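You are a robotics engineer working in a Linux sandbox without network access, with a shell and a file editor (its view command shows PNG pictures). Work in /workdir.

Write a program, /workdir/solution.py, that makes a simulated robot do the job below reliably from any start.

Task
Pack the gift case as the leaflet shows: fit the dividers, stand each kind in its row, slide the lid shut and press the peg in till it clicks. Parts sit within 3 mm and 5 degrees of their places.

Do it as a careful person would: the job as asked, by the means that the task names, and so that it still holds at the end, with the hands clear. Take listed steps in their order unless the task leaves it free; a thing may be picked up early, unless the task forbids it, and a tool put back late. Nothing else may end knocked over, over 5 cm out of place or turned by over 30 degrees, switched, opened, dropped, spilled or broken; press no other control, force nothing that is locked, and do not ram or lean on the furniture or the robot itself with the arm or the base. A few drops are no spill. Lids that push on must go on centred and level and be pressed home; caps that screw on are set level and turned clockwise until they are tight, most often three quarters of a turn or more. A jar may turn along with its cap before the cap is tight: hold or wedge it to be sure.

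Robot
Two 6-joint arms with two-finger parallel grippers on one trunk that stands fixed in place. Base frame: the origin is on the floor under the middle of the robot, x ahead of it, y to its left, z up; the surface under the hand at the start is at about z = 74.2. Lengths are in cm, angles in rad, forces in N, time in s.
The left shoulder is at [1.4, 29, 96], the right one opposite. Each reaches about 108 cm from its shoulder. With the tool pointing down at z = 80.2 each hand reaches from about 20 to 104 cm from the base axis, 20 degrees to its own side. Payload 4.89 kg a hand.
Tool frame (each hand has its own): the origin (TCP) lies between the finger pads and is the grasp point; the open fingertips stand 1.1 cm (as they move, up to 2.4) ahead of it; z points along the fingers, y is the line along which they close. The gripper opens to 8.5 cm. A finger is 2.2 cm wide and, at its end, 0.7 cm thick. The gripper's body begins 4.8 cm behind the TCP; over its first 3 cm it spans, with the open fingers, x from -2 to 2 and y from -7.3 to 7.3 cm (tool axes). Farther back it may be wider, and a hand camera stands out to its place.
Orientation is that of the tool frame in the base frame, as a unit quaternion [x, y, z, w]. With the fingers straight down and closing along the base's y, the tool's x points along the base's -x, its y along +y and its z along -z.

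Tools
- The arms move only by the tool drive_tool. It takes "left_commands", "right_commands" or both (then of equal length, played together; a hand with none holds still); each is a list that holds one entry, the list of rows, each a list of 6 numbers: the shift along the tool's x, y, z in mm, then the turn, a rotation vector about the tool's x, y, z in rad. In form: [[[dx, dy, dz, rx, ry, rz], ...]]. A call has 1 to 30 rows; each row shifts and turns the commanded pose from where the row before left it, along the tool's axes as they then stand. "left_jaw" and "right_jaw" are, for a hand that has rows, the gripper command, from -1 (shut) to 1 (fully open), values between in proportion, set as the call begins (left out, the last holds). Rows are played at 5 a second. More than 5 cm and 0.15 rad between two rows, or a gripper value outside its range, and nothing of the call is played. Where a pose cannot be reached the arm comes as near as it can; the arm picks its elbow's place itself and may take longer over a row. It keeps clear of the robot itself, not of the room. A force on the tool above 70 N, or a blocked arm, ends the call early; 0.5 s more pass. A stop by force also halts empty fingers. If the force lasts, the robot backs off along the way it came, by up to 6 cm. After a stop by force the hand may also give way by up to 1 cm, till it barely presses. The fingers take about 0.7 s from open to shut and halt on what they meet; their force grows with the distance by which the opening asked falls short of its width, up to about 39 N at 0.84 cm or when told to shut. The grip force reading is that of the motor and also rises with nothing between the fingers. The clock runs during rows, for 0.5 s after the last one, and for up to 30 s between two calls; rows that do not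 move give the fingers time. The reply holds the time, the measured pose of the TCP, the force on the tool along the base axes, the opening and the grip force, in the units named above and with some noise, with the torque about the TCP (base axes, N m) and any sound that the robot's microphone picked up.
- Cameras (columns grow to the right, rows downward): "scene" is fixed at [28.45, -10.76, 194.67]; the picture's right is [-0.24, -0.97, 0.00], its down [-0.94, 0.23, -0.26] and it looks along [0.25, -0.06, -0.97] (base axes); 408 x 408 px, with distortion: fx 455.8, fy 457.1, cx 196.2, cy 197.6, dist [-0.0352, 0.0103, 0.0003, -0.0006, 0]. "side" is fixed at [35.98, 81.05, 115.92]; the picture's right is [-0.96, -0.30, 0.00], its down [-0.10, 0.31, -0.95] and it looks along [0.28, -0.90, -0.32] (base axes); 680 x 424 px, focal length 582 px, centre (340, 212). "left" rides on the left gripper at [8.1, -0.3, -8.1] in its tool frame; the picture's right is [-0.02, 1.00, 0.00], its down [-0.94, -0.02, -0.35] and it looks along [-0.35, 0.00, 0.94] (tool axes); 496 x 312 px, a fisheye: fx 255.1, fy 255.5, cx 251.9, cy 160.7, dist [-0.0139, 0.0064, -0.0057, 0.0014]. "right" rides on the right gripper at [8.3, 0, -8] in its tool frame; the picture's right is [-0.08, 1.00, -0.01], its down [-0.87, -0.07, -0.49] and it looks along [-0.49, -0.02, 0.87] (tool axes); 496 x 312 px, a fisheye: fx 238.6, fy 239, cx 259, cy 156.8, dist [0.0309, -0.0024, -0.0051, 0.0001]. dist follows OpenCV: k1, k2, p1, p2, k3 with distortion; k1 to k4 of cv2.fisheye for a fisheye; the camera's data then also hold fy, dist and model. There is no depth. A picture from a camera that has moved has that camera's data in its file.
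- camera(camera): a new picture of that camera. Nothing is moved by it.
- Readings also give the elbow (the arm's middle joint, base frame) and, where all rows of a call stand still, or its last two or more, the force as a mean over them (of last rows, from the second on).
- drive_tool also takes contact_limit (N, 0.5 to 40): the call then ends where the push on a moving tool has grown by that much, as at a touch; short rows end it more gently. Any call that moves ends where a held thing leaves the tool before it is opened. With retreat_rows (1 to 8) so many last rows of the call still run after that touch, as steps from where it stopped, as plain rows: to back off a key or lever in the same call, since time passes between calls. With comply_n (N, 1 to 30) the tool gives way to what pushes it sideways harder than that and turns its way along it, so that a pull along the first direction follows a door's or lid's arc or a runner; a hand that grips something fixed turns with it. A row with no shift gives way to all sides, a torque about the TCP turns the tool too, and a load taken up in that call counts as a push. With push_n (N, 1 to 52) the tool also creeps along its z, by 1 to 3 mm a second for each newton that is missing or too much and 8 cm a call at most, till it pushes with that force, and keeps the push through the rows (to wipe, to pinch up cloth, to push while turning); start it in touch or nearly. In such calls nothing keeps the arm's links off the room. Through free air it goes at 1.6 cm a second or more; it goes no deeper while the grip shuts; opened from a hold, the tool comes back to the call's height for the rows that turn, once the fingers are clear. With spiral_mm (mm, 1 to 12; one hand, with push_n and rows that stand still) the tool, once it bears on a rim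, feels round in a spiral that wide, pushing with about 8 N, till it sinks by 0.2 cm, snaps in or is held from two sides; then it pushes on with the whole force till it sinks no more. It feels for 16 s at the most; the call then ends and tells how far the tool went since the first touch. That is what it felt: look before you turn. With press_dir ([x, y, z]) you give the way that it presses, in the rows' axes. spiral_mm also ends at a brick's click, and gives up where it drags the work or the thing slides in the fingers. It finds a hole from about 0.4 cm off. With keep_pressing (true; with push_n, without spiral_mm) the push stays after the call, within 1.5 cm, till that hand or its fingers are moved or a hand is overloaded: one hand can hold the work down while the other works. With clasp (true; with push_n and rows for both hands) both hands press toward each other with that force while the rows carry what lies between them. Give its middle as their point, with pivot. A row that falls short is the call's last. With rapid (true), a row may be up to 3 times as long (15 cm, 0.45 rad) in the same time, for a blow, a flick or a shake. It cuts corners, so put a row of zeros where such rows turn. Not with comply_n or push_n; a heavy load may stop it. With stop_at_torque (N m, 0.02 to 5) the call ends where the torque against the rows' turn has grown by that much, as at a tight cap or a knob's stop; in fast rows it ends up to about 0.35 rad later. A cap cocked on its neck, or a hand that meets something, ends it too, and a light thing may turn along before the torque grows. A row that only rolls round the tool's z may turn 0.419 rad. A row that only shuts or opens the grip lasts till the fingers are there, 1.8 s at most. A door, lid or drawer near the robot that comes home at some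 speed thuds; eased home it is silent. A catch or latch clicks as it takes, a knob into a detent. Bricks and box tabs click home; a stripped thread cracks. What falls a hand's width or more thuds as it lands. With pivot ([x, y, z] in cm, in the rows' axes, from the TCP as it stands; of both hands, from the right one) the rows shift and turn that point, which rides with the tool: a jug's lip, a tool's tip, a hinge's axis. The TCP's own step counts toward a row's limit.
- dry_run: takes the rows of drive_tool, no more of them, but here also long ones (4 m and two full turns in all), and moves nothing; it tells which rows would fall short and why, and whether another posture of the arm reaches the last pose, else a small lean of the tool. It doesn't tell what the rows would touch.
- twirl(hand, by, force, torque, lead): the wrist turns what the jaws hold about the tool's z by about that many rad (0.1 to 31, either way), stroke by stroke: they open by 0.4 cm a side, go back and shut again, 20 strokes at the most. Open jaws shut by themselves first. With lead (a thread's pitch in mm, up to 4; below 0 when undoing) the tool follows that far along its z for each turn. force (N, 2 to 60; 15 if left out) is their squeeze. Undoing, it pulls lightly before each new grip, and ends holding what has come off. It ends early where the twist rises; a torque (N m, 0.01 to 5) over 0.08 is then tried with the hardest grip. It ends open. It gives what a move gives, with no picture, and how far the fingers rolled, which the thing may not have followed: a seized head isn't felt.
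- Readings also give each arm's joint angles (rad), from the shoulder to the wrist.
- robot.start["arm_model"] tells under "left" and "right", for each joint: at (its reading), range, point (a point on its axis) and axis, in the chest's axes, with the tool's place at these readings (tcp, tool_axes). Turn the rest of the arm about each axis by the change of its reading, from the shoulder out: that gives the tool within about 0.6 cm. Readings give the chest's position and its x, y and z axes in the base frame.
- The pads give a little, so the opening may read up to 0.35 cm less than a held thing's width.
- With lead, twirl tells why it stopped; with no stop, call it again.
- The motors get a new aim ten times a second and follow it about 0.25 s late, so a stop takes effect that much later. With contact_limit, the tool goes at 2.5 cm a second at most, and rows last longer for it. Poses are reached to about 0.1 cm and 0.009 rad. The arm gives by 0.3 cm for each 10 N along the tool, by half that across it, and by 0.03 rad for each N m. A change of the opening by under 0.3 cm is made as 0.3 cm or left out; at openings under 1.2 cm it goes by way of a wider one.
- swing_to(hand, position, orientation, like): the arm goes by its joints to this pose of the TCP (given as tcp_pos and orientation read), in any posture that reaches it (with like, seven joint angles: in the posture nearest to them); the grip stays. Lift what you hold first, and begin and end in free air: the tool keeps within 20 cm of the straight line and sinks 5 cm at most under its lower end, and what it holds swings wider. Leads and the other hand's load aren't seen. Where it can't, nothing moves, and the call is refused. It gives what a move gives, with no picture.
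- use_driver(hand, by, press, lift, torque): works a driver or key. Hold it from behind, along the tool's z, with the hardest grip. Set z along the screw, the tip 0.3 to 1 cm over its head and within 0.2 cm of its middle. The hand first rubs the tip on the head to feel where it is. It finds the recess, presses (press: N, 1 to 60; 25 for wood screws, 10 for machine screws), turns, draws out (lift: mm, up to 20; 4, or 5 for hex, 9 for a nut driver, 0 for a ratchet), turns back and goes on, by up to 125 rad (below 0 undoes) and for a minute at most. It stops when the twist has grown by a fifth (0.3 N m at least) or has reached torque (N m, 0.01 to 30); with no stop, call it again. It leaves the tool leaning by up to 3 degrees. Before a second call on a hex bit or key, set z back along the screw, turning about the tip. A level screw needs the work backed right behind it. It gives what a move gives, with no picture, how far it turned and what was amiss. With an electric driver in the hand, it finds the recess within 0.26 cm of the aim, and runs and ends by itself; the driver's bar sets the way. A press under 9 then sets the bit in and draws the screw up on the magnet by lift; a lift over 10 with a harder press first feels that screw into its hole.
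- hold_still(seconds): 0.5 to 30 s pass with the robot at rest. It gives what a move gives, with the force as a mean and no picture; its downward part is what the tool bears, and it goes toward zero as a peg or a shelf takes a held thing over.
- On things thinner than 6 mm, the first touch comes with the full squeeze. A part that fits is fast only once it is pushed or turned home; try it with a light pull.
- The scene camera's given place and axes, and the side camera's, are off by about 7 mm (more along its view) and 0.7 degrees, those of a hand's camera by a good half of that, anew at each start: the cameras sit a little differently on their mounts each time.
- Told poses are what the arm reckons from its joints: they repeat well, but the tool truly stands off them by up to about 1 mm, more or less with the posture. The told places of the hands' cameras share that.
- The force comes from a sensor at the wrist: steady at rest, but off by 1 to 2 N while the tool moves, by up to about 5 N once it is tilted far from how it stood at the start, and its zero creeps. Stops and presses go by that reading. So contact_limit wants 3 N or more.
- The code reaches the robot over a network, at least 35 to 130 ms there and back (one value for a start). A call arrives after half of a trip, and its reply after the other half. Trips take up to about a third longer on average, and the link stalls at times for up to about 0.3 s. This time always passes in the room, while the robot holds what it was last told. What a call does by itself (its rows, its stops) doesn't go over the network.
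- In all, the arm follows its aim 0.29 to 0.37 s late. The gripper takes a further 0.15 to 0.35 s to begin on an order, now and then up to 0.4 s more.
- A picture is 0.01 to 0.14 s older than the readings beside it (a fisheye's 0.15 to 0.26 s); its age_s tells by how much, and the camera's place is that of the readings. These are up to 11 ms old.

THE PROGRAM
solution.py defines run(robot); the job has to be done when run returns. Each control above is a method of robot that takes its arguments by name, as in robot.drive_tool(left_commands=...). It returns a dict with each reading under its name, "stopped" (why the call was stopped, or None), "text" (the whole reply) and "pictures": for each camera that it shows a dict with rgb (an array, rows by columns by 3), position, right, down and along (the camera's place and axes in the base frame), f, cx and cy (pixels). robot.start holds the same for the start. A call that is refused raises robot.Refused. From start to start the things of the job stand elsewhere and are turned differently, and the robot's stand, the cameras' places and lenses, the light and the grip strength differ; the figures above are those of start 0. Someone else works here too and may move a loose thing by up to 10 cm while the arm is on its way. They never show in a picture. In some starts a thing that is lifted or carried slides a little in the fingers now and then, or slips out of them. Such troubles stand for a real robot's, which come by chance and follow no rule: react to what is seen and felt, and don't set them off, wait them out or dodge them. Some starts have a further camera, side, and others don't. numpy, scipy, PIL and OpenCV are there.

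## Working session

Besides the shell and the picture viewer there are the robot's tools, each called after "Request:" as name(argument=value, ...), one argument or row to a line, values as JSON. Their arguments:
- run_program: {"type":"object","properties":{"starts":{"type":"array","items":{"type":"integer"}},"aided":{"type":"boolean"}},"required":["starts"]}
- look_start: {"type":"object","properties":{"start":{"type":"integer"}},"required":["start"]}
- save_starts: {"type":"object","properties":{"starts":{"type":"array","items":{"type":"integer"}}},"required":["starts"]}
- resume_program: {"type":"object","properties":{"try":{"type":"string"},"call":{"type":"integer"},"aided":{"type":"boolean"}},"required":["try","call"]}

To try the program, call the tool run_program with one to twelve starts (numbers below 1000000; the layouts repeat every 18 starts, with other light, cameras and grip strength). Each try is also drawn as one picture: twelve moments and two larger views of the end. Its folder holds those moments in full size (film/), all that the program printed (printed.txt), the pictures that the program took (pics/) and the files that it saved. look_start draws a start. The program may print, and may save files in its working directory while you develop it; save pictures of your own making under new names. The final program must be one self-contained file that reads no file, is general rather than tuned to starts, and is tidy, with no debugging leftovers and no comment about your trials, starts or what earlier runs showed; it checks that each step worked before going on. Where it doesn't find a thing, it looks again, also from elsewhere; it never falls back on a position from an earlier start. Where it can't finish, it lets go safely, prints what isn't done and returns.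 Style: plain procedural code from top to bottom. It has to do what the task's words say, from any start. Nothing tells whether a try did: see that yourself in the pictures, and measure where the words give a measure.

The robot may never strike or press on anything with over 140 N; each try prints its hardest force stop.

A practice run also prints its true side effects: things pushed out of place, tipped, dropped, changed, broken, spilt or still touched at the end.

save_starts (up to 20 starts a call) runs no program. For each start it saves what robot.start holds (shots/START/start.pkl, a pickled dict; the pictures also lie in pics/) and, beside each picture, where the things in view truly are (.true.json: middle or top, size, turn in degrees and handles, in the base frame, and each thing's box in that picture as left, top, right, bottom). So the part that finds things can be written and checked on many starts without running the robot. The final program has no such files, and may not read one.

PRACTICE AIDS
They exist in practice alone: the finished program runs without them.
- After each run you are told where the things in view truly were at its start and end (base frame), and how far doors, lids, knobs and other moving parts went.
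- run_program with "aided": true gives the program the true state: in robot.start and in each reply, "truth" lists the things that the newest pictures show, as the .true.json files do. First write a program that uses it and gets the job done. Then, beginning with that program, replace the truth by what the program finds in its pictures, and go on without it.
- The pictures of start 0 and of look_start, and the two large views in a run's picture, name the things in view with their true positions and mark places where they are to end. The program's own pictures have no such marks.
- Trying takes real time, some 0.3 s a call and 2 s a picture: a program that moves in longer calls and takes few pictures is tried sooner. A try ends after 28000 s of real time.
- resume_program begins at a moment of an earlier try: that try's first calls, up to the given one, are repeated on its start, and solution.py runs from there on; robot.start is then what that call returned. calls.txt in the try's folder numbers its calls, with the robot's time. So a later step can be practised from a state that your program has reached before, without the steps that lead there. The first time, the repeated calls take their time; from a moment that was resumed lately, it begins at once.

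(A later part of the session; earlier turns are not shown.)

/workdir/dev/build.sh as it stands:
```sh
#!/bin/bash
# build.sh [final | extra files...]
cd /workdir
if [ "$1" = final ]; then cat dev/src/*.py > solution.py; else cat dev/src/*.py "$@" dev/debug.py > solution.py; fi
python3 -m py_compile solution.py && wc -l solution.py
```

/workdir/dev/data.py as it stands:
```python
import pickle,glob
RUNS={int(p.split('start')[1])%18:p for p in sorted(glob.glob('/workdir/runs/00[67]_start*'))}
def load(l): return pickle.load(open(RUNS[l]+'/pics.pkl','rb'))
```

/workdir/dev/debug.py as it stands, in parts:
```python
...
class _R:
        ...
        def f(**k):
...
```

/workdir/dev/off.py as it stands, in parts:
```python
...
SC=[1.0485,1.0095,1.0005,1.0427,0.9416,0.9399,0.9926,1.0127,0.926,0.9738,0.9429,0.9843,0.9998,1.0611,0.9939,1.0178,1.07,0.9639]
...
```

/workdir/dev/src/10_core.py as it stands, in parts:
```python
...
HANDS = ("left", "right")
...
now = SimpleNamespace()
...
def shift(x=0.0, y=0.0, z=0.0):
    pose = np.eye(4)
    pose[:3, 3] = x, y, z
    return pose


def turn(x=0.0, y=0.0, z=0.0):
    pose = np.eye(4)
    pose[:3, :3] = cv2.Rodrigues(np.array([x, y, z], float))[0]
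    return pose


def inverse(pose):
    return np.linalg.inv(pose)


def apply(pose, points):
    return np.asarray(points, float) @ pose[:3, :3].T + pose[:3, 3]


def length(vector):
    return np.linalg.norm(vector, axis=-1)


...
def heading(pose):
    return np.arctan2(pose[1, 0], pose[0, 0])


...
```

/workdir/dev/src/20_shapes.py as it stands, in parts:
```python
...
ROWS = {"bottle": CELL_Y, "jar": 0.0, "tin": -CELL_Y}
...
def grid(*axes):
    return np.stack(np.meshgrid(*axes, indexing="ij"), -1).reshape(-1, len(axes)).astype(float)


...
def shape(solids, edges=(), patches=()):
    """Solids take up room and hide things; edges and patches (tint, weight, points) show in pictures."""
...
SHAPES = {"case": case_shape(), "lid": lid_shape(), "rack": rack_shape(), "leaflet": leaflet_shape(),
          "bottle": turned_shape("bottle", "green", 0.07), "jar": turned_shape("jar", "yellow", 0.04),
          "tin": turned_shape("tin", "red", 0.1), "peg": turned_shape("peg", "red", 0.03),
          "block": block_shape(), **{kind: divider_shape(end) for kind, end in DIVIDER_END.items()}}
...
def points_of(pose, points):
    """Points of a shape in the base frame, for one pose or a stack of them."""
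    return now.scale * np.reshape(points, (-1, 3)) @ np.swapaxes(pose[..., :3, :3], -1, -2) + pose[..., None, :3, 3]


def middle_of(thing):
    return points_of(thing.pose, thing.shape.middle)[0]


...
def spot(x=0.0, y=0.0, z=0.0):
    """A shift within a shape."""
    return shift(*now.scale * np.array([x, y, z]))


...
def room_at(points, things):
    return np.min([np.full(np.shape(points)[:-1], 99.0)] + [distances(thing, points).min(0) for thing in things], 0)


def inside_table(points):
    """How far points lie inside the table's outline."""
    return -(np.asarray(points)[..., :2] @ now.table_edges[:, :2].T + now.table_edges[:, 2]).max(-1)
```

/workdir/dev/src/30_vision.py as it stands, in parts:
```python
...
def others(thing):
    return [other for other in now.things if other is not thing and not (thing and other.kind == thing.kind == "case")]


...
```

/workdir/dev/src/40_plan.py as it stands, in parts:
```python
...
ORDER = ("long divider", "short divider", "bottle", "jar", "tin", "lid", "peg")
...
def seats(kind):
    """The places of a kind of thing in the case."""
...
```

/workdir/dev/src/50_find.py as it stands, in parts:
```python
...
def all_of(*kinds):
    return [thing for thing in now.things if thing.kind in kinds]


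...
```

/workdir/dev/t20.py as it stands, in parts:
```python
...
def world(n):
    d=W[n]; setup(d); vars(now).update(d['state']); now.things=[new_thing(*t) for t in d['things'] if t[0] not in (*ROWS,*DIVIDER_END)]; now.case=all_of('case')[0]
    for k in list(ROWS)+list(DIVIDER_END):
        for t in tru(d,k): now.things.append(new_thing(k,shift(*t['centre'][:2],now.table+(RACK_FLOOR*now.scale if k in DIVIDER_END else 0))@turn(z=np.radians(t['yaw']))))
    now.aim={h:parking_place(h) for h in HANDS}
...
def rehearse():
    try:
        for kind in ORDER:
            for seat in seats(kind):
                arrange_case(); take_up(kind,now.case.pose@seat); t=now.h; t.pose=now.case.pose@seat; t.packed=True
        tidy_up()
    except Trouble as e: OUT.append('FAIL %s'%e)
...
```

```bash
cd /workdir && cat > dev/t48.py <<'EOF'
# true final offsets of all parts against their nominal seats
exec(open('/workdir/dev/off.py').read())
A=[]
for run in sorted(sum((glob.glob('/workdir/runs/'+p+'*') for p in sys.argv[1:]),[])):
    try: d=pickle.load(open(run+'/pics.pkl','rb'))
    except Exception: continue
    s=SC[int(run.split('start')[1])%18]; now.scale=s
    P=[p for p in d['pics'] if p['truth'] and sum(any(k in t['name'] for k in ROWS) for t in p['truth'])==9 and any('case' in t['name'] for t in p['truth'])]
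    if not P: continue
    T=P[-1]['truth']; c=[t for t in T if 'case' in t['name']][0]
    est=[t[1] for t in P[-1]['state']['things'] if t[0]=='case'][0]
    C=shift(*c['centre'])@turn(z=np.radians(c['yaw']) if c['yaw']%1 else heading(est))@spot(-.312)
    out=[]
    for kind in ORDER[:5]:
        for t in T:
            if kind in t['name']:
                p=apply(inverse(C),t['centre'])[:2]; e=min((p-q[:2,3] for q in seats(kind)),key=length); out.append('%s%.2f'%(kind[0],length(e))+('/%d'%t['tilt'] if t['tilt'] else ''))
                if kind in ROWS and length(e)<1: A.append(e)
    print(run[-12:],' '.join(out))
A=np.array(A); print(len(A),A.mean(0),A.std(0),np.percentile(length(A),[50,90,99,100]))
EOF
python3 dev/t48.py 039 032
```

```text
032_start380 l0.12 l0.11 s0.12 s0.19 b0.21 b0.15 b0.08 j0.06 j0.19 j0.06 t0.12 t0.13 t0.13
032_start383 l0.08 l0.03 s0.10 s0.06 b0.15 b0.13 b0.12 j0.16 j0.12 j0.03 t0.06 t0.08 t0.06
032_start384 l0.01 l0.09 s0.06 s0.12 b0.10 b0.14 b0.11 j0.04 j0.11 j0.01 t0.10 t0.07 t0.10
032_start385 l0.07 l0.15 s0.16 s0.10 b0.12 b0.21 b0.08 j0.02 j0.19 j0.16 t0.06 t0.11 t0.09
032_start386 l0.05 l0.07 s0.09 s0.04 b0.18 b0.08 b0.20 j0.09 j0.07 j0.24 t0.09 t0.15 t0.22
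032_start387 l0.07 l0.09 s0.02/1 s0.11 b0.08 b0.14 b0.12 j0.12 j0.09 j0.11 t0.13 t28.61 t21.56
032_start388 l0.05 l0.09 s0.03 s0.13 b0.11 b0.12 b0.12 j0.14 j0.19 j0.06 t0.07 t0.17 t0.11
032_start389 l0.06 l0.09 s0.09 s0.07 b0.07 b0.09 b0.11 j0.12 j0.11 j0.08 t0.07 t0.02 t0.03
032_start390 l0.02 l0.06 s0.09 s0.10 b0.13 b0.07 b0.10 j18.12 j0.21 j24.27 t23.14 t30.56 t43.77
032_start392 l0.13 l0.06 s0.09 s0.12 b22.21 b36.07 b16.79 j20.31 j26.37 j20.44 t10.44 t23.30 t22.10
032_start393 l0.06 l0.05 s0.06 s0.02 b0.05 b0.14 b0.26 j0.13 j0.04 j0.06 t0.06 t0.12 t0.06
039_start401 l0.06 l0.13 s0.04/1 s0.16 b0.17 b0.19 b0.20 j0.16 j0.04 j0.22 t0.06 t0.08 t0.12
039_start405 l0.10 l0.09 s0.01/1 s0.11 b0.09 b0.09 b0.11 j0.08 j0.01 j0.05 t0.13 t0.09 t0.13
039_start406 l0.14 l0.13 s0.14 s0.13 b0.10 b0.12 b0.11 j0.08 j0.05 j0.05 t0.19 t0.05 t0.10
039_start407 l0.15 l0.11 s0.21 s0.12 b0.07 b0.15 b0.11 j0.19 j0.18 j0.18 t0.06 t0.08 t0.12
039_start408 l0.01 l0.06 s0.05 s0.10 b0.03 b0.07 b0.13 j0.16 j0.13 j0.12 t0.10 t0.11 t0.10
039_start409 l0.07 l0.10 s0.01 s0.02 b0.07 b0.18 b0.18 j0.10 j0.17 j0.08 t0.06 t0.10 t0.06
039_start410 l0.12 l0.11 s0.19 s0.16 b0.08 b0.05 b0.15 j0.22 j0.11 j0.09 t0.08 t0.13 t0.18
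039_start411 l0.07 l0.08 s0.11 s0.02 b0.16 b0.11 b0.15 j0.10 j0.12 j0.23 t0.10 t0.21 t0.06
039_start413 l0.03 l0.02 s0.03 s0.14 b0.09 b0.16 b0.08 j0.08 j0.10 j0.06 t0.12 t0.05 t0.14
039_start416 l0.12 l0.10 s0.12 s0.08 b0.11 b0.15 b0.08 j0.06 j0.10 j0.05 t0.16 t0.07 t0.15
173 [ 0.01 -0.  ] [0.09 0.09] [0.11 0.18 0.23 0.26]
```

```bash
cd /workdir && cat > dev/t49.py <<'EOF'
exec(open('/workdir/dev/off.py').read())
A=[];D=[]
for run in sorted(sum((glob.glob('/workdir/runs/'+p+'*') for p in sys.argv[1:]),[])):
    try: d=pickle.load(open(run+'/pics.pkl','rb'))
    except Exception: continue
    s=SC[int(run.split('start')[1])%18]; now.scale=s
    P=[p for p in d['pics'] if p['truth'] and sum(any(k in t['name'] for k in ROWS) for t in p['truth'])==9 and any('case' in t['name'] for t in p['truth'])]
    if not P: continue
    T=P[-1]['truth']; c=[t for t in T if 'case' in t['name']][0]
    est=[t[1] for t in P[-1]['state']['things'] if t[0]=='case'][0]
    C=shift(*c['centre'])@turn(z=heading(est))@spot(-.312); row=[]
    for kind in ROWS:
        for q in seats(kind):
            row.append(min((apply(inverse(C),t['centre'])[:2]-q[:2,3] for t in T if kind in t['name']),key=length))
    if abs(np.array(row)).max()<1: A.append(row); print(run[-12:],'scale err %.4f'%(d['state']['scale']-s),'mean',np.mean(row,0),'sd',np.std(row,0),c['centre'],c['yaw'])
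A=np.array(A); print(A.mean(0).T); print(A.std(0).T)
EOF
python3 dev/t49.py 039 032
```

```text
032_start380 scale err -0.0004 mean [-0.07 -0.04] sd [0.07 0.08] [74.3, -6.9, 78.8] -90.0
032_start383 scale err -0.0019 mean [-0.05 -0.05] sd [0.06 0.06] [78.3, -13.9, 80.2] 175.0
032_start384 scale err -0.0006 mean [-0.02 -0.05] sd [0.06 0.04] [74.2, -5.0, 79.4] -97.0
032_start385 scale err -0.0019 mean [ 0.06 -0.04] sd [0.04 0.1 ] [77.0, -13.4, 79.4] -75.0
032_start386 scale err -0.0009 mean [0.09 0.06] sd [0.08 0.08] [67.1, 0.7, 78.8] -99.0
032_start388 scale err -0.0004 mean [0.   0.01] sd [0.08 0.1 ] [67.3, -41.1, 78.7] -126.0
032_start389 scale err -0.0021 mean [ 0.02 -0.02] sd [0.05 0.06] [69.1, 1.2, 79.8] -80.0
032_start393 scale err 0.0001 mean [-0.07 -0.03] sd [0.07 0.07] [75.6, -12.3, 79.6] -60.0
039_start401 scale err -0.0011 mean [-0.   -0.06] sd [0.12 0.08] [78.3, -13.9, 80.2] 175.0
039_start405 scale err -0.0016 mean [ 0.01 -0.  ] sd [0.06 0.07] [77.0, 7.8, 80.1] 94.0
039_start406 scale err -0.0015 mean [ 0.   -0.05] sd [0.06 0.06] [67.3, -41.1, 78.7] -126.0
039_start407 scale err -0.0001 mean [0.06 0.05] sd [0.07 0.09] [69.0, 1.1, 79.8] -80.0
039_start408 scale err -0.0022 mean [0. 0.] sd [0.08 0.07] [80.5, 8.2, 80.1] 111.0
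039_start409 scale err -0.0004 mean [-0.01  0.09] sd [0.04 0.06] [74.8, -9.2, 79.6] -114.0
039_start410 scale err 0.0002 mean [0.04 0.07] sd [0.05 0.09] [64.7, 5.8, 79.0] -108.0
039_start411 scale err 0.0001 mean [0.12 0.03] sd [0.06 0.06] [75.5, -12.2, 79.6] -60.0
039_start413 scale err -0.0016 mean [-0.01  0.02] sd [0.08 0.07] [61.0, 14.5, 79.9] -71.0
039_start416 scale err 0.0006 mean [-0.01  0.  ] sd [0.05 0.1 ] [74.2, -7.0, 78.8] -90.0
[[ 0.04 -0.01  0.02  0.05 -0.01 -0.    0.01 -0.01 -0.01]
 [-0.06 -0.06 -0.   -0.02  0.04  0.07  0.03  0.01 -0.  ]]
[[0.09 0.07 0.09 0.07 0.09 0.1  0.06 0.08 0.09]
 [0.07 0.08 0.11 0.06 0.07 0.08 0.09 0.06 0.07]]
```

```bash
cd /workdir && dev/build.sh final && python3 - <<'EOF'
import ast,re,collections
src=open('solution.py').read(); tree=ast.parse(src)
names=collections.Counter(n.id for n in ast.walk(tree) if isinstance(n,ast.Name) and isinstance(n.ctx,ast.Load))
for n in tree.body:
    if isinstance(n,(ast.FunctionDef,ast.ClassDef)) and not names[n.name]: print('unused',n.name)
    if isinstance(n,ast.Assign):
        for t in ast.walk(n.targets[0]):
            if isinstance(t,ast.Name) and not names[t.id]: print('unused const',t.id)
    if isinstance(n,(ast.Import,ast.ImportFrom)):
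        for a in n.names:
            if not names[(a.asname or a.name)]: print('unused import',a.name)
    if isinstance(n,ast.FunctionDef):
        loads={x.id for x in ast.walk(n) if isinstance(x,ast.Name) and isinstance(x.ctx,ast.Load)}
        st={x.id for x in ast.walk(n) if isinstance(x,ast.Name) and isinstance(x.ctx,ast.Store)}|{a.arg for a in n.args.args}
        if st-loads-{'_'}: print(n.name,'unused locals',st-loads-{'_'})
print(max(map(len,src.splitlines())), sum(len(l)>135 for l in src.splitlines()), re.findall(r'truth|open\(|pickle',src))
EOF
```

```text
2143 solution.py
unused run
146 13 []
```

Request:
run_program(
  starts=[1008,1009,1011,1012,1014,1015,1016,1021,1024,1013],
)

```text
start 1008: the program ran to its end; ended at 1215 s after 615 calls; force stops 0; side effects: none; picture: runs/040_start1008/film.png
truly, at the start (base frame, cm): pine gift case middle [68.7, -19.2, 80.1], turned -174.0 degrees; long divider middle [72.9, 13.4, 77.5], turned 59.0 degrees; short divider middle [79.1, 9.7, 77.5], turned 59.0 degrees; long divider middle [76.0, 11.6, 77.5], turned 59.0 degrees; short divider middle [82.2, 7.8, 77.5], turned 59.0 degrees; small oil bottle middle [56.7, -40.6, 78.7], turned -120.0 degrees; small oil bottle middle [54.6, 10.3, 78.7], turned -176.0 degrees; small oil bottle middle [49.4, -60.1, 78.7], turned -92.0 degrees; small honey jar middle [47.7, -25.6, 78.4], turned 116.0 degrees; small honey jar middle [62.3, -1.0, 78.4], turned -65.0 degrees; small honey jar middle [49.3, 2.5, 78.4], turned -4.0 degrees; round paprika tin middle [62.3, 11.6, 78.4], turned -122.0 degrees; round paprika tin middle [48.4, -8.0, 78.4], turned 81.0 degrees; round paprika tin middle [56.5, 24.1, 78.4], turned -169.0 degrees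; sliding lid middle [73.6, -56.2, 75.7], turned 161.0 degrees; red locking peg middle [64.1, -38.5, 75.2], turned -110.0 degrees
truly, at the end (base frame, cm): pine gift case middle [68.7, -19.2, 80.1], turned -174.0 degrees; long divider middle [68.7, -15.7, 77.7], turned 6.0 degrees; short divider middle [72.7, -18.7, 77.7], turned 96.0 degrees; long divider middle [69.4, -22.6, 77.7], turned 6.0 degrees; short divider middle [65.3, -19.6, 77.7], turned -84.0 degrees; small oil bottle middle [77.1, -25.2, 79.5], turned -171.0 degrees; small oil bottle middle [69.7, -26.0, 79.5], turned 139.0 degrees; small oil bottle middle [62.2, -26.8, 79.5], turned -131.0 degrees; small honey jar middle [76.6, -18.4, 79.3], turned -179.0 degrees; small honey jar middle [69.0, -19.1, 79.3], turned -64.0 degrees; small honey jar middle [61.5, -19.9, 79.3], turned -3.0 degrees; round paprika tin middle [68.4, -12.2, 79.3], turned -162.0 degrees; round paprika tin middle [75.8, -11.7, 79.3], turned 96.0 degrees; round paprika tin middle [60.8, -13.1, 79.3], turned 146.0 degrees; sliding lid middle [68.1, -19.3, 85.9], turned -174.0 degrees; red locking peg middle [57.0, -20.4, 84.8], turned -165.0 degrees

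start 1009: the program ran to its end; ended at 1248 s after 637 calls; force stops 0; side effects: none; picture: runs/040_start1009/film.png
truly, at the start (base frame, cm): pine gift case middle [67.5, 7.0, 80.1], turned -90.0 degrees; long divider middle [67.2, 31.4, 77.6], turned 92.0 degrees; short divider middle [74.1, 31.5, 77.6], turned 92.0 degrees; long divider middle [70.7, 31.4, 77.6], turned 92.0 degrees; short divider middle [77.6, 31.6, 77.6], turned 92.0 degrees; small oil bottle middle [45.6, 39.2, 78.7], turned -119.0 degrees; small oil bottle middle [54.0, 36.9, 78.7], turned 7.0 degrees; small oil bottle middle [50.3, -31.8, 78.7], turned 24.0 degrees; small honey jar middle [49.0, -15.6, 78.4], turned 60.0 degrees; small honey jar middle [58.5, -15.0, 78.4], turned -58.0 degrees; small honey jar middle [83.3, 37.7, 78.4], turned 37.0 degrees; round paprika tin middle [84.2, 27.0, 78.4], turned -162.0 degrees; round paprika tin middle [50.7, 4.9, 78.4], turned 23.0 degrees; round paprika tin middle [50.4, 18.4, 78.4], turned 10.0 degrees; sliding lid middle [85.0, -29.9, 75.8], turned 110.0 degrees; red locking peg middle [50.9, -23.2, 75.3], turned -137.0 degrees
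truly, at the end (base frame, cm): pine gift case middle [67.5, 7.0, 80.1], turned -90.0 degrees; long divider middle [64.2, 7.2, 77.8], turned -89.0 degrees; short divider middle [67.4, 11.0, 77.8], turned 1.0 degrees; long divider middle [70.8, 7.3, 77.8], turned 90.0 degrees; short divider middle [67.6, 3.7, 77.8], turned -179.0 degrees; small oil bottle middle [74.1, 14.8, 79.5], turned -119.0 degrees; small oil bottle middle [74.1, 0.2, 79.5], turned -27.0 degrees; small oil bottle middle [74.2, 7.6, 79.5], turned 25.0 degrees; small honey jar middle [67.6, 14.6, 79.3], turned -20.0 degrees; small honey jar middle [67.6, 0.0, 79.3], turned -54.0 degrees; small honey jar middle [67.5, 7.4, 79.3], turned 38.0 degrees; round paprika tin middle [60.8, 7.3, 79.3], turned -160.0 degrees; round paprika tin middle [60.9, 0.0, 79.3], turned 69.0 degrees; round paprika tin middle [60.9, 14.5, 79.3], turned 5.0 degrees; sliding lid middle [67.5, 6.4, 85.6], turned -90.0 degrees; red locking peg middle [67.6, -4.3, 84.6], turned -81.0 degrees

start 1011: the program ran to its end; ended at 1178 s after 602 calls; force stops 0; side effects: none; picture: runs/040_start1011/film.png
truly, at the start (base frame, cm): pine gift case middle [75.8, -2.4, 79.4], turned -83.0 degrees; long divider middle [75.2, 30.5, 76.8], turned 81.0 degrees; short divider middle [82.3, 29.3, 76.8], turned 81.0 degrees; long divider middle [78.8, 29.9, 76.8], turned 81.0 degrees; short divider middle [85.8, 28.8, 76.8], turned 81.0 degrees; small oil bottle middle [57.5, -13.7, 78.0], turned -158.0 degrees; small oil bottle middle [69.3, 32.7, 78.0], turned -5.0 degrees; small oil bottle middle [54.9, -0.5, 78.0], turned 0.0 degrees; small honey jar middle [53.4, 24.4, 77.7], turned -161.0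 degrees; small honey jar middle [56.6, -24.3, 77.7], turned -80.0 degrees; small honey jar middle [55.0, 15.6, 77.7], turned 5.0 degrees; round paprika tin middle [52.2, 8.7, 77.7], turned 145.0 degrees; round paprika tin middle [58.4, -35.7, 77.7], turned -34.0 degrees; round paprika tin middle [55.7, 35.1, 77.7], turned -136.0 degrees; sliding lid middle [97.4, -29.3, 75.0], turned -180.0 degrees; red locking peg middle [75.4, -36.1, 74.5], turned -17.0 degrees
truly, at the end (base frame, cm): pine gift case middle [75.8, -2.4, 79.4], turned -83.0 degrees; long divider middle [79.2, -1.7, 77.0], turned 97.0 degrees; short divider middle [75.2, 1.7, 77.0], turned 7.0 degrees; long divider middle [72.4, -2.5, 77.0], turned 97.0 degrees; short divider middle [76.2, -5.9, 77.0], turned 7.0 degrees; small oil bottle middle [83.5, -8.8, 78.8], turned 169.0 degrees; small oil bottle middle [81.8, 6.2, 78.8], turned -3.0 degrees; small oil bottle middle [82.5, -1.3, 78.8], turned -3.0 degrees; small honey jar middle [74.9, 5.3, 78.6], turned 126.0 degrees; small honey jar middle [76.7, -9.6, 78.6], turned -133.0 degrees; small honey jar middle [75.8, -2.1, 78.6], turned 2.0 degrees; round paprika tin middle [69.0, -2.9, 78.6], turned 152.0 degrees; round paprika tin middle [69.9, -10.4, 78.6], turned 13.0 degrees; round paprika tin middle [68.0, 4.5, 78.6], turned -174.0 degrees; sliding lid middle [75.9, -3.0, 85.1], turned -83.0 degrees; red locking peg middle [77.2, -14.0, 84.1], turned -90.0 degrees

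start 1012: the program ran to its end; ended at 1007 s after 548 calls; force stops 0; side effects: none; picture: runs/040_start1012/film.png
truly, at the start (base frame, cm): pine gift case middle [73.3, 9.8, 79.5], turned -86.0 degrees; long divider middle [74.5, 38.7, 77.2], turned 133.0 degrees; short divider middle [79.2, 43.1, 77.2], turned 133.0 degrees; long divider middle [76.9, 40.9, 77.2], turned 133.0 degrees; short divider middle [81.6, 45.3, 77.2], turned 133.0 degrees; small oil bottle middle [55.3, 2.7, 78.2], turned 83.0 degrees; small oil bottle middle [50.7, 24.3, 78.2], turned -67.0 degrees; small oil bottle middle [66.8, -13.8, 78.2], turned 171.0 degrees; small honey jar middle [49.5, 40.6, 78.0], turned 161.0 degrees; small honey jar middle [58.4, -20.6, 78.0], turned -5.0 degrees; small honey jar middle [87.5, 12.3, 78.0], turned 115.0 degrees; round paprika tin middle [53.9, 33.6, 78.0], turned 12.0 degrees; round paprika tin middle [89.5, 2.3, 78.0], turned 79.0 degrees; round paprika tin middle [55.2, -4.3, 78.0], turned 119.0 degrees; sliding lid middle [89.2, -22.9, 75.6], turned -73.0 degrees; red locking peg middle [70.6, -35.2, 75.1], turned -166.0 degrees
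truly, at the end (base frame, cm): pine gift case middle [73.3, 9.8, 79.5], turned -86.0 degrees; long divider middle [70.1, 9.8, 77.4], turned 94.0 degrees; short divider middle [73.0, 13.4, 77.4], turned -176.0 degrees; long divider middle [76.3, 10.2, 77.4], turned 94.0 degrees; short divider middle [73.4, 6.7, 77.4], turned -177.0 degrees; small oil bottle middle [79.8, 3.8, 79.0], turned 11.0 degrees; small oil bottle middle [79.0, 17.2, 79.0], turned -29.0 degrees; small oil bottle middle [79.4, 10.4, 79.0], turned -160.0 degrees; small honey jar middle [72.9, 16.9, 78.8], turned 90.0 degrees; small honey jar middle [73.7, 3.2, 78.8], turned -1.0 degrees; small honey jar middle [73.3, 10.1, 78.8], turned 119.0 degrees; round paprika tin middle [66.6, 16.4, 78.8], turned -24.0 degrees; round paprika tin middle [67.0, 9.8, 78.8], turned 92.0 degrees; round paprika tin middle [67.5, 2.9, 78.8], turned 163.0 degrees; sliding lid middle [73.3, 9.2, 84.7], turned -86.0 degrees; red locking peg middle [73.9, -0.8, 83.8], turned -96.0 degrees

start 1014: the program ran to its end; ended at 1378 s after 676 calls; force stops 0; side effects: none; picture: runs/040_start1014/film.png
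truly, at the start (base frame, cm): pine gift case middle [74.1, -5.0, 79.4], turned -97.0 degrees; long divider middle [76.6, 21.9, 77.0], turned 68.0 degrees; short divider middle [82.9, 19.4, 77.0], turned 68.0 degrees; long divider middle [79.7, 20.7, 77.0], turned 68.0 degrees; short divider middle [86.1, 18.2, 77.0], turned 68.0 degrees; small oil bottle middle [53.2, -17.2, 78.1], turned 135.0 degrees; small oil bottle middle [58.6, 23.4, 78.1], turned -142.0 degrees; small oil bottle middle [58.9, -47.4, 78.1], turned -151.0 degrees; small honey jar middle [54.2, 3.5, 77.8], turned -13.0 degrees; small honey jar middle [54.2, -9.8, 77.8], turned 13.0 degrees; small honey jar middle [57.4, -29.7, 77.8], turned 29.0 degrees; round paprika tin middle [67.1, 21.8, 77.8], turned -125.0 degrees; round paprika tin middle [62.6, 11.7, 77.8], turned 108.0 degrees; round paprika tin middle [68.1, 36.0, 77.8], turned 152.0 degrees; sliding lid middle [89.0, -34.7, 75.3], turned 178.0 degrees; red locking peg middle [71.8, -34.6, 74.8], turned -21.0 degrees
truly, at the end (base frame, cm): pine gift case middle [74.1, -5.0, 79.4], turned -97.0 degrees; long divider middle [70.9, -4.3, 77.2], turned 83.0 degrees; short divider middle [74.6, -1.1, 77.2], turned -7.0 degrees; long divider middle [77.3, -5.1, 77.2], turned 83.0 degrees; short divider middle [73.7, -8.2, 77.2], turned -7.0 degrees; small oil bottle middle [81.5, 1.7, 78.9], turned 158.0 degrees; small oil bottle middle [80.5, -5.5, 78.9], turned -149.0 degrees; small oil bottle middle [79.8, -12.5, 78.9], turned 147.0 degrees; small honey jar middle [73.3, -11.7, 78.6], turned -14.0 degrees; small honey jar middle [74.2, -4.6, 78.6], turned 7.0 degrees; small honey jar middle [75.0, 2.4, 78.6], turned 102.0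 degrees; round paprika tin middle [68.5, 3.2, 78.6], turned 166.0 degrees; round paprika tin middle [67.6, -3.9, 78.6], turned 121.0 degrees; round paprika tin middle [66.8, -11.0, 78.6], turned 70.0 degrees; sliding lid middle [74.0, -5.6, 84.9], turned -97.0 degrees; red locking peg middle [72.8, -16.0, 83.9], turned -111.0 degrees

start 1015: the program ran to its end; ended at 1058 s after 554 calls; force stops 0; side effects: none; picture: runs/040_start1015/film.png
truly, at the start (base frame, cm): pine gift case middle [77.0, -13.4, 79.4], turned -75.0 degrees; long divider middle [84.3, 18.1, 76.9], turned 63.0 degrees; short divider middle [90.5, 15.0, 76.9], turned 63.0 degrees; long divider middle [87.4, 16.5, 76.9], turned 63.0 degrees; short divider middle [93.6, 13.4, 76.9], turned 63.0 degrees; small oil bottle middle [70.7, 20.7, 78.1], turned -109.0 degrees; small oil bottle middle [54.5, -30.4, 78.1], turned 2.0 degrees; small oil bottle middle [57.1, -5.1, 78.1], turned -149.0 degrees; small honey jar middle [61.4, 24.7, 77.8], turned 179.0 degrees; small honey jar middle [65.0, -29.6, 77.8], turned -18.0 degrees; small honey jar middle [56.4, 5.9, 77.8], turned 172.0 degrees; round paprika tin middle [71.3, 8.6, 77.8], turned -125.0 degrees; round paprika tin middle [56.8, -51.3, 77.8], turned -111.0 degrees; round paprika tin middle [58.7, 13.5, 77.8], turned -97.0 degrees; sliding lid middle [81.9, -46.5, 75.2], turned -91.0 degrees; red locking peg middle [66.4, -40.8, 74.7], turned -103.0 degrees
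truly, at the end (base frame, cm): pine gift case middle [77.0, -13.4, 79.4], turned -75.0 degrees; long divider middle [73.6, -14.0, 77.1], turned -75.0 degrees; short divider middle [76.0, -9.6, 77.1], turned 15.0 degrees; long divider middle [80.1, -12.3, 77.1], turned 105.0 degrees; short divider middle [77.7, -16.6, 77.1], turned 14.0 degrees; small oil bottle middle [83.3, -11.5, 78.9], turned -110.0 degrees; small oil bottle middle [81.5, -4.4, 78.9], turned 42.0 degrees; small oil bottle middle [85.2, -18.4, 78.9], turned 151.0 degrees; small honey jar middle [77.0, -13.0, 78.6], turned 178.0 degrees; small honey jar middle [75.1, -6.2, 78.6], turned 57.0 degrees; small honey jar middle [78.7, -20.1, 78.6], turned 161.0 degrees; round paprika tin middle [70.5, -14.8, 78.6], turned -171.0 degrees; round paprika tin middle [72.2, -21.8, 78.6], turned -52.0 degrees; round paprika tin middle [68.5, -7.7, 78.6], turned -123.0 degrees; sliding lid middle [77.1, -14.0, 85.0], turned -75.0 degrees; red locking peg middle [79.8, -24.4, 84.0], turned -86.0 degrees

start 1016: the program ran to its end; ended at 1054 s after 548 calls; force stops 0; side effects: none; picture: runs/040_start1016/film.png
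truly, at the start (base frame, cm): pine gift case middle [67.1, 0.6, 78.8], turned -99.0 degrees; long divider middle [72.5, 28.5, 76.5], turned 82.0 degrees; short divider middle [78.8, 27.6, 76.5], turned 82.0 degrees; long divider middle [75.7, 28.0, 76.5], turned 82.0 degrees; short divider middle [82.0, 27.1, 76.5], turned 82.0 degrees; small oil bottle middle [51.0, 27.3, 77.6], turned 9.0 degrees; small oil bottle middle [50.8, 3.6, 77.6], turned -24.0 degrees; small oil bottle middle [57.5, 41.2, 77.6], turned -11.0 degrees; small honey jar middle [48.3, -20.2, 77.3], turned -140.0 degrees; small honey jar middle [58.9, 18.4, 77.3], turned 104.0 degrees; small honey jar middle [59.4, 30.8, 77.3], turned 155.0 degrees; round paprika tin middle [42.8, -36.2, 77.3], turned -147.0 degrees; round paprika tin middle [85.9, 5.7, 77.3], turned 4.0 degrees; round paprika tin middle [46.3, -27.5, 77.3], turned -175.0 degrees; sliding lid middle [75.0, -41.2, 74.9], turned -63.0 degrees; red locking peg middle [53.2, -31.2, 74.5], turned -9.0 degrees
truly, at the end (base frame, cm): pine gift case middle [67.1, 0.6, 78.8], turned -99.0 degrees; long divider middle [64.2, 1.3, 76.7], turned 81.0 degrees; short divider middle [67.7, 4.2, 76.7], turned -9.0 degrees; long divider middle [70.2, 0.4, 76.7], turned 81.0 degrees; short divider middle [66.7, -2.5, 76.7], turned -9.0 degrees; small oil bottle middle [74.1, 6.5, 78.3], turned 50.0 degrees; small oil bottle middle [72.2, -6.6, 78.3], turned -77.0 degrees; small oil bottle middle [73.1, 0.0, 78.3], turned -15.0 degrees; small honey jar middle [68.3, 7.5, 78.1], turned -79.0 degrees; small honey jar middle [66.2, -5.7, 78.1], turned 100.0 degrees; small honey jar middle [67.2, 0.9, 78.1], turned 147.0 degrees; round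 paprika tin middle [62.1, 8.4, 78.1], turned 164.0 degrees; round paprika tin middle [61.1, 1.9, 78.1], turned -4.0 degrees; round paprika tin middle [60.2, -4.8, 78.1], turned -99.0 degrees; sliding lid middle [67.1, 0.1, 83.9], turned -99.0 degrees; red locking peg middle [65.5, -9.6, 83.0], turned -108.0 degrees

start 1021: the program ran to its end; ended at 1246 s after 633 calls; force stops 0; side effects: none; picture: runs/040_start1021/film.png
truly, at the start (base frame, cm): pine gift case middle [79.8, -11.6, 79.6], turned -114.0 degrees; long divider middle [86.8, 14.8, 76.9], turned 67.0 degrees; short divider middle [93.5, 11.9, 76.9], turned 67.0 degrees; long divider middle [90.1, 13.4, 76.9], turned 67.0 degrees; short divider middle [96.9, 10.5, 76.9], turned 67.0 degrees; small oil bottle middle [60.2, -44.2, 78.1], turned 75.0 degrees; small oil bottle middle [59.7, -18.6, 78.1], turned 82.0 degrees; small oil bottle middle [100.0, -14.9, 78.1], turned -57.0 degrees; small honey jar middle [59.2, -35.8, 77.8], turned -75.0 degrees; small honey jar middle [98.7, -30.0, 77.8], turned -110.0 degrees; small honey jar middle [67.2, -26.5, 77.8], turned 96.0 degrees; round paprika tin middle [76.1, 11.5, 77.8], turned -14.0 degrees; round paprika tin middle [76.8, 20.6, 77.8], turned -124.0 degrees; round paprika tin middle [79.1, 34.8, 77.8], turned -158.0 degrees; sliding lid middle [90.0, -50.6, 75.1], turned -131.0 degrees; red locking peg middle [59.5, -56.8, 74.6], turned 140.0 degrees
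truly, at the end (base frame, cm): pine gift case middle [74.8, -9.2, 79.6], turned -114.0 degrees; long divider middle [71.7, -7.4, 77.1], turned 66.0 degrees; short divider middle [76.5, -5.4, 77.1], turned -24.0 degrees; long divider middle [78.1, -10.3, 77.1], turned 66.0 degrees; short divider middle [73.3, -12.3, 77.1], turned -24.0 degrees; small oil bottle middle [84.4, -4.9, 79.0], turned 91.0 degrees; small oil bottle middle [78.1, -18.7, 79.0], turned 13.0 degrees; small oil bottle middle [81.3, -11.7, 79.0], turned -86.0 degrees; small honey jar middle [78.2, -1.8, 78.7], turned -9.0 degrees; small honey jar middle [75.0, -8.8, 78.7], turned -109.0 degrees; small honey jar middle [71.7, -15.8, 78.7], turned 93.0 degrees; round paprika tin middle [68.5, -6.0, 78.7], turned -113.0 degrees; round paprika tin middle [65.6, -13.0, 78.7], turned -49.0 degrees; round paprika tin middle [71.6, 1.0, 78.7], turned 143.0 degrees; sliding lid middle [74.6, -9.8, 85.4], turned -114.0 degrees; red locking peg middle [69.9, -20.0, 84.3], turned -109.0 degrees

start 1024: the program ran to its end; ended at 1608 s after 839 calls; force stops 0; side effects: none; picture: runs/040_start1024/film.png
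truly, at the start (base frame, cm): pine gift case middle [77.1, -5.8, 80.2], turned -97.0 degrees; long divider middle [84.1, 20.6, 77.5], turned 84.0 degrees; short divider middle [91.5, 19.9, 77.5], turned 84.0 degrees; long divider middle [87.8, 20.3, 77.5], turned 84.0 degrees; short divider middle [95.1, 19.5, 77.5], turned 84.0 degrees; small oil bottle middle [61.8, -30.5, 78.7], turned 125.0 degrees; small oil bottle middle [69.5, 25.8, 78.7], turned 114.0 degrees; small oil bottle middle [64.3, 13.5, 78.7], turned -173.0 degrees; small honey jar middle [70.1, -30.3, 78.5], turned -95.0 degrees; small honey jar middle [59.3, -1.0, 78.5], turned -134.0 degrees; small honey jar middle [60.6, -46.3, 78.5], turned 94.0 degrees; round paprika tin middle [70.6, 36.8, 78.5], turned 82.0 degrees; round paprika tin middle [59.8, -13.0, 78.5], turned -25.0 degrees; round paprika tin middle [93.8, -1.8, 78.5], turned 29.0 degrees; sliding lid middle [88.3, -41.6, 75.7], turned -162.0 degrees; red locking peg middle [71.6, -47.8, 75.2], turned 32.0 degrees
truly, at the end (base frame, cm): pine gift case middle [77.1, -5.8, 80.2], turned -97.0 degrees; long divider middle [73.7, -5.0, 77.8], turned 83.0 degrees; short divider middle [77.7, -1.7, 77.8], turned 173.0 degrees; long divider middle [80.6, -5.9, 77.8], turned 83.0 degrees; short divider middle [76.7, -9.3, 77.8], turned 173.0 degrees; small oil bottle middle [85.1, 1.2, 79.6], turned 158.0 degrees; small oil bottle middle [84.3, -6.3, 79.6], turned 97.0 degrees; small oil bottle middle [83.2, -14.0, 79.6], turned 110.0 degrees; small honey jar middle [77.1, -5.5, 79.3], turned -85.0 degrees; small honey jar middle [78.1, 2.3, 79.3], turned 149.0 degrees; small honey jar middle [76.1, -13.0, 79.3], turned 147.0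 degrees; round paprika tin middle [71.0, 3.1, 79.3], turned 35.0 degrees; round paprika tin middle [69.1, -12.2, 79.3], turned 13.0 degrees; round paprika tin middle [70.1, -4.6, 79.3], turned -176.0 degrees; sliding lid middle [77.1, -6.4, 86.1], turned -97.0 degrees; red locking peg middle [75.6, -17.7, 85.0], turned -97.0 degrees

start 1013: the program ran to its end; ended at 1090 s after 562 calls; force stops 0; side effects: none; picture: runs/040_start1013/film.png
truly, at the start (base frame, cm): pine gift case middle [78.3, -13.9, 80.2], turned 175.0 degrees; long divider middle [82.2, 17.5, 77.9], turned 89.0 degrees; short divider middle [88.7, 17.4, 77.9], turned 89.0 degrees; long divider middle [85.5, 17.5, 77.9], turned 89.0 degrees; short divider middle [91.9, 17.4, 77.9], turned 89.0 degrees; small oil bottle middle [73.7, 3.6, 78.9], turned -134.0 degrees; small oil bottle middle [74.3, 17.6, 78.9], turned 49.0 degrees; small oil bottle middle [57.8, -49.1, 78.9], turned -11.0 degrees; small honey jar middle [61.1, -33.9, 78.7], turned -149.0 degrees; small honey jar middle [54.3, -31.1, 78.7], turned 173.0 degrees; small honey jar middle [75.6, 28.9, 78.7], turned 45.0 degrees; round paprika tin middle [102.6, 5.6, 78.7], turned -180.0 degrees; round paprika tin middle [60.9, -2.1, 78.7], turned -37.0 degrees; round paprika tin middle [58.6, -22.5, 78.7], turned -97.0 degrees; sliding lid middle [88.8, -41.4, 76.3], turned 2.0 degrees; red locking peg middle [68.3, -40.0, 75.8], turned -105.0 degrees
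truly, at the end (base frame, cm): pine gift case middle [78.3, -13.9, 80.2], turned 175.0 degrees; long divider middle [78.8, -10.9, 78.1], turned 175.0 degrees; short divider middle [81.9, -14.2, 78.1], turned 85.0 degrees; long divider middle [78.3, -17.0, 78.1], turned 175.0 degrees; short divider middle [75.2, -13.7, 78.1], turned 85.0 degrees; small oil bottle middle [71.3, -19.5, 79.7], turned -39.0 degrees; small oil bottle middle [78.0, -20.1, 79.7], turned 94.0 degrees; small oil bottle middle [84.9, -20.6, 79.7], turned -66.0 degrees; small honey jar middle [71.9, -13.4, 79.5], turned -142.0 degrees; small honey jar middle [85.5, -14.5, 79.5], turned 138.0 degrees; small honey jar middle [78.7, -14.0, 79.5], turned 25.0 degrees; round paprika tin middle [79.1, -7.8, 79.5], turned -95.0 degrees; round paprika tin middle [72.4, -7.1, 79.5], turned -92.0 degrees; round paprika tin middle [85.9, -8.4, 79.5], turned -52.0 degrees; sliding lid middle [77.8, -13.8, 85.4], turned 175.0 degrees; red locking peg middle [67.8, -13.0, 84.5], turned -175.0 degrees
```

```bash
cd /workdir; cp solution.py dev/final_040.py; ls runs/040_start1024 runs/040_start1024/film | head -30; tail -5 runs/040_start1024/calls.txt | cut -c1-200; cat runs/040_*/printed.txt; grep -c -i "snap\|click" runs/040_*/calls.txt; python3 - <<'EOF'
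import cv2,glob,numpy as np
ims=[]
for d in sorted(glob.glob('/workdir/runs/040_*')):
    im=cv2.imread(d+'/film.png')[600:1000,120:520]; im=cv2.resize(im,(320,320),interpolation=cv2.INTER_AREA); cv2.putText(im,d[-4:],(5,310),0,0.7,(255,255,255),2); ims.append(im)
cv2.imwrite('/workdir/v/a.png',np.vstack([np.hstack(ims[:5]),np.hstack(ims[5:])]))
EOF
```

```text
runs/040_start1024:
calls.txt
film
film.png
pics
printed.txt
solution.py

runs/040_start1024/film:
00_0s.png
01_45s.png
02_92s.png
03_204s.png
04_321s.png
05_503s.png
06_719s.png
07_860s.png
08_925s.png
09_1150s.png
10_1391s.png
11_1608s.png
835 1600.2 s drive_tool
836 1602.3 s drive_tool
837 1604.2 s drive_tool
838 1607.4 s drive_tool
839 1608.3 s drive_tool
runs/040_start1008/calls.txt:0
runs/040_start1009/calls.txt:0
runs/040_start1011/calls.txt:0
runs/040_start1012/calls.txt:0
runs/040_start1013/calls.txt:0
runs/040_start1014/calls.txt:0
runs/040_start1015/calls.txt:0
runs/040_start1016/calls.txt:0
runs/040_start1021/calls.txt:0
runs/040_start1024/calls.txt:0
```

View /workdir/v/a.png

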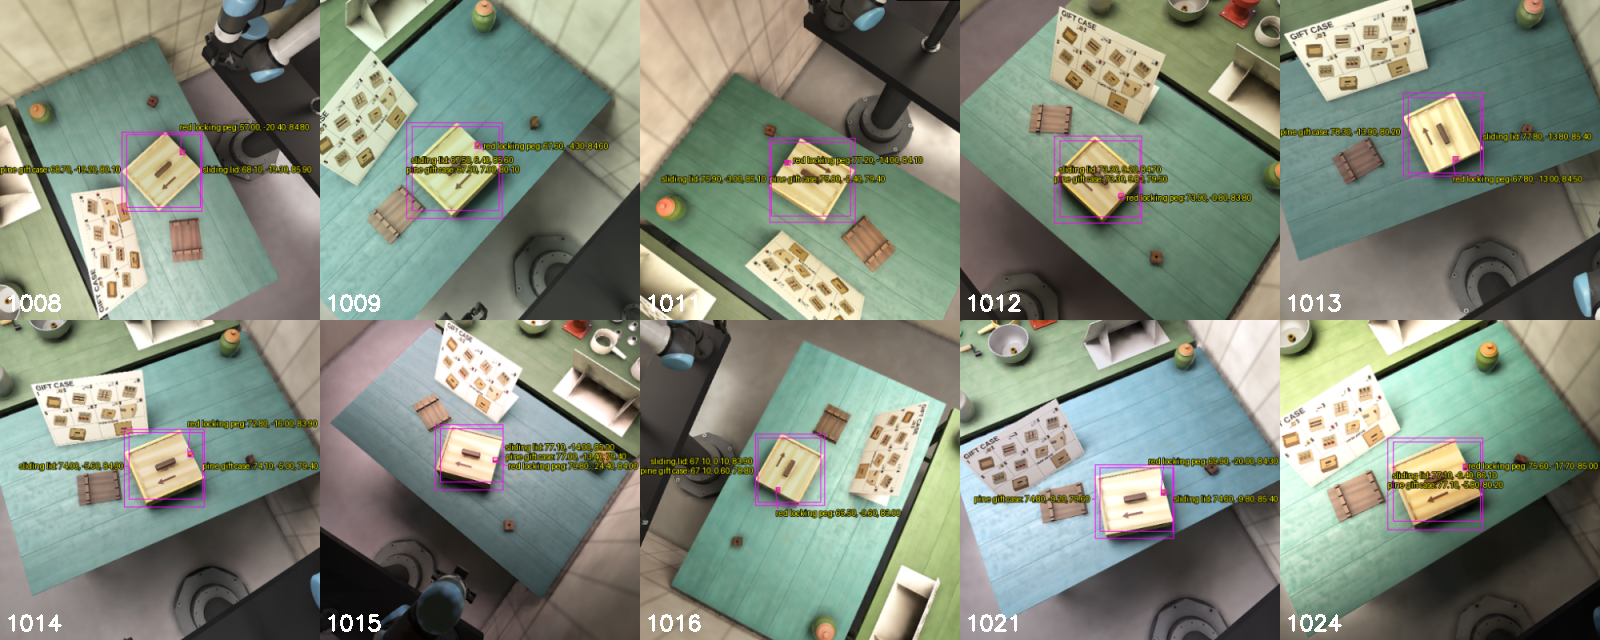

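```bash
cd /workdir && cat > dev/t50.py <<'EOF'
exec(open('/workdir/dev/t20.py').read().split("if __name__")[0])
def table_frame():
    # origin: front right corner; x away from the robot
    w=now.wall; ax=np.array([-w[1],w[0]]); E=now.table_edges; k=np.argmax([-(e[:2]@ax) for e in E]); 
    pts=grid(np.arange(0,140,.5),np.arange(-110,100,.5),[0]); pts=pts[inside_table(pts)>0][:,:2]
    o=ax*np.percentile(pts@ax,0.2)+w[:2]*w[2]
    return shift(*o,0)@turn(z=np.arctan2(ax[1],ax[0]))
if __name__=='__main__':
  for n in range(18):
    world(n); T=table_frame(); B=inverse(T); f=lambda t:'(%3.0f,%3.0f,%4.0f)'%(*(B@t.pose)[:2,3],np.degrees(heading(B@t.pose)))
    far=max(min(length(t.pose[:2,3]-now.shoulder[h][:2]) for h in HANDS) for t in all_of(*ORDER))
    print('%2d robot (%3.0f,%3.0f,%4.0f)'%(n,*B[:2,3],np.degrees(heading(B))),*[k[:4]+f(all_of(k)[0]) for k in ('case','rack','lid','leaflet') if all_of(k)],'far %.0f'%far)
EOF
python3 dev/t50.py
```

```text
Traceback (most recent call last):
  File "/workdir/dev/t50.py", line 10, in <module>
    world(n); T=table_frame(); B=inverse(T); f=lambda t:'(%3.0f,%3.0f,%4.0f)'%(*(B@t.pose)[:2,3],np.degrees(heading(B@t.pose)))
    ~~~~~^^^
  File "<string>", line 5, in world
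KeyError: 0
```

```bash
cd /workdir && python3 - <<'EOF'
import pickle
W=pickle.load(open('dev/worlds.pkl','rb')); print(list(W)); d=W[list(W)[0]]; print(d.keys(), d['state'].keys())
EOF
sed -i 's/for n in range(18):/for n in sorted({k%18:k for k in W}.values(),key=lambda k:k%18):/; s/%(n,\*B/%(n%18,*B/' dev/t50.py; python3 dev/t50.py
```

```text
[216, 18, 19, 217, 2, 219, 21, 220, 22, 5, 222, 24, 25, 223, 8, 224, 9, 226, 28, 11, 227, 12, 13, 229, 32, 230, 15, 232]
dict_keys(['start', 'truth', 'state', 'things']) dict_keys(['scale', 'table', 'table_edges', 'wall'])
 0 robot (-44, 68,  11) case( 28, 63,-163) rack( 30, 94,  70) lid( 39, 28, 172) leaf( 50, 82, -11) far 84
 1 robot (-44, 62,  -2) case( 24, 67, -92) rack( 30, 90,  90) lid( 40, 29, 108) leaf( 51, 76,  10) far 80
 2 robot (-47, 58,  10) case( 27, 65, -80) rack( 29, 94,  73) lid( 38, 33,  61) leaf( 49, 87, -12) far 83
 3 robot (-49, 71,  -7) case( 26, 60, -90) rack( 35, 90,  74) lid( 45, 30, 174) leaf( 52, 79,  -5) far 92
 4 robot (-49, 60,  -7) case( 25, 61, -94) rack( 35, 91, 126) lid( 37, 26, -81) leaf( 51, 83,  10) far 92
 5 robot (-54, 62,  11) case( 26, 63,-174) rack( 28, 95, 100) lid( 41, 38,  12) leaf( 54, 78,  -2) far 103
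 6 robot (-49, 60,   7) case( 25, 65, -89) rack( 29, 89,  76) lid( 44, 37,-174) leaf( 48, 83, -14) far 84
 7 robot (-50, 63,   9) case( 28, 62, -67) rack( 36, 92,  72) lid( 38, 29, -82) leaf( 52, 84,   1) far 92
 8 robot (-43, 58,   7) case( 24, 67, -92) rack( 31, 94,  88) lid( 37, 26, -56) leaf( 49, 90,   5) far 88
 9 robot (-61, 60,  -2) case( 28, 65,  14) rack( 34, 94,  73) lid( 43, 31, -32) leaf( 49, 74,  -2) far 100
10 robot (-54, 54,  37) case( 25, 61, -89) rack( 24, 90,  76) lid( 41, 32,-179) leaf( 54, 75,   3) far 101
11 robot (-49, 68,  -6) case( 20, 62, -86) rack( 32, 94,  82) lid( 48, 36, -79) leaf( 56, 78,  -0) far 96
12 robot (-50, 71, -14) case( 30, 58,  97) rack( 29, 94,  80) lid( 38, 25,-108) leaf( 50, 88,  -8) far 92
13 robot (-57, 64,   9) case( 24, 66,-105) rack( 32, 92,  76) lid( 40, 29,-122) leaf( 45, 95,   9) far 98
14 robot (-43, 60,   0) case( 22, 66,-108) rack( 33, 89,  64) lid( 40, 33,  99) leaf( 50, 88,  10) far 85
15 robot (-56, 64,  11) case( 28, 67,   8) rack( 33, 90,  82) lid( 37, 32,-158) leaf( 49, 88, -14) far 98
16 robot (-53, 70,   1) case( 24, 65, -96) rack( 36, 91,  85) lid( 36, 29,-161) leaf( 50, 87,   5) far 97
```

```bash
cd /workdir && cat > dev/t51.py <<'EOF'
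# offline rehearsal on made-up layouts: t51.py first last
exec(open('/workdir/dev/t50.py').read().split("if __name__=='__main__':\n  for n in sorted")[0])
def made_up(seed):
    rg=np.random.default_rng(seed)
    while True:
        n=rg.choice(list(W)); world(n); T=table_frame()
        stand=(rg.uniform(-61,-42),rg.uniform(54,72),rg.normal(2,9) if rg.random()<0.85 else rg.uniform(-38,38))
        M=inverse(shift(*stand[:2],0)@turn(z=np.radians(stand[2])))@inverse(T)
        q=rg.choice([-90,-90,180,0,90])+rg.uniform(-20,20); c=now.case; c.pose=shift(*c.pose[:3,3])@turn(z=heading(T)+np.radians(q))
        for t in all_of('peg','lid'): m=shift(*middle_of(t)); t.pose=m@turn(z=rg.uniform(0,6.3))@inverse(m)@t.pose
        for t,k in zip(all_of(*ROWS),rg.permutation([t.kind for t in all_of(*ROWS)])): t.kind=str(k); t.shape=SHAPES[k]
        if min(room_at(points_of(t.pose,t.shape.points),[u]).min() for u in all_of('case','lid') for t in others(u) if t.kind!='clutter')<0.8: continue
        for t in now.things: t.pose=M@t.pose
        E=now.table_edges; N=E[:,:2]@M[:2,:2].T; now.table_edges=np.c_[N,E[:,2]-N@M[:2,3]]
        w=M[:2,:2]@now.wall[:2]; now.wall=np.r_[w,now.wall[2]+w@M[:2,3]]
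        far=max(min(length(t.pose[:2,3]-now.shoulder[h][:2]) for h in HANDS) for t in all_of(*ORDER))
        if far<104: return 'from %d stand (%.0f,%.0f,%.0f) q %.0f case (%.0f,%.0f,%.0f) far %.0f'%(n%18,*stand,q,*c.pose[:2,3],np.degrees(heading(c.pose)),far)
def get_good_hold(goal): OUT.append('HANDOVER')
if __name__=='__main__':
  for seed in (range(int(sys.argv[1]),int(sys.argv[2])) if len(sys.argv)==3 else map(int,sys.argv[2:])):
    s=made_up(seed); OUT=[]; t0=time.time()
    try: rehearse()
    except Exception as e: OUT.append('FAIL crash %r'%e)
    print(seed,s,'|','; '.join(OUT),'%.0fs'%(time.time()-t0),flush=True)
EOF
(timeout 3400 python3 dev/t51.py 0 60 > v/r0.txt 2>&1 &); timeout 3400 python3 dev/t51.py 100 160 > v/r1.txt 2>&1
```

```text
Still running in the background as job /tmp/bash_jobs.1000/144800f3db61 (pid 15051).
```

```bash
cd /workdir; ps aux | grep t51 | grep -v grep | cut -c1-150; wc -l v/r0.txt v/r1.txt; grep -h "FAIL\|HANDOVER" v/r0.txt v/r1.txt | cut -c1-400; cmp solution.py dev/final_040.py && echo same
```

```text
agent    15055  0.0  0.0   7696  3216 ?        S    12:05   0:00 timeout 3400 python3 dev/t51.py 0 60
agent    15056  0.0  0.0   7696  3216 ?        S    12:05   0:00 timeout 3400 python3 dev/t51.py 100 160
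  13 v/r0.txt
   9 v/r1.txt
  22 total
same
```

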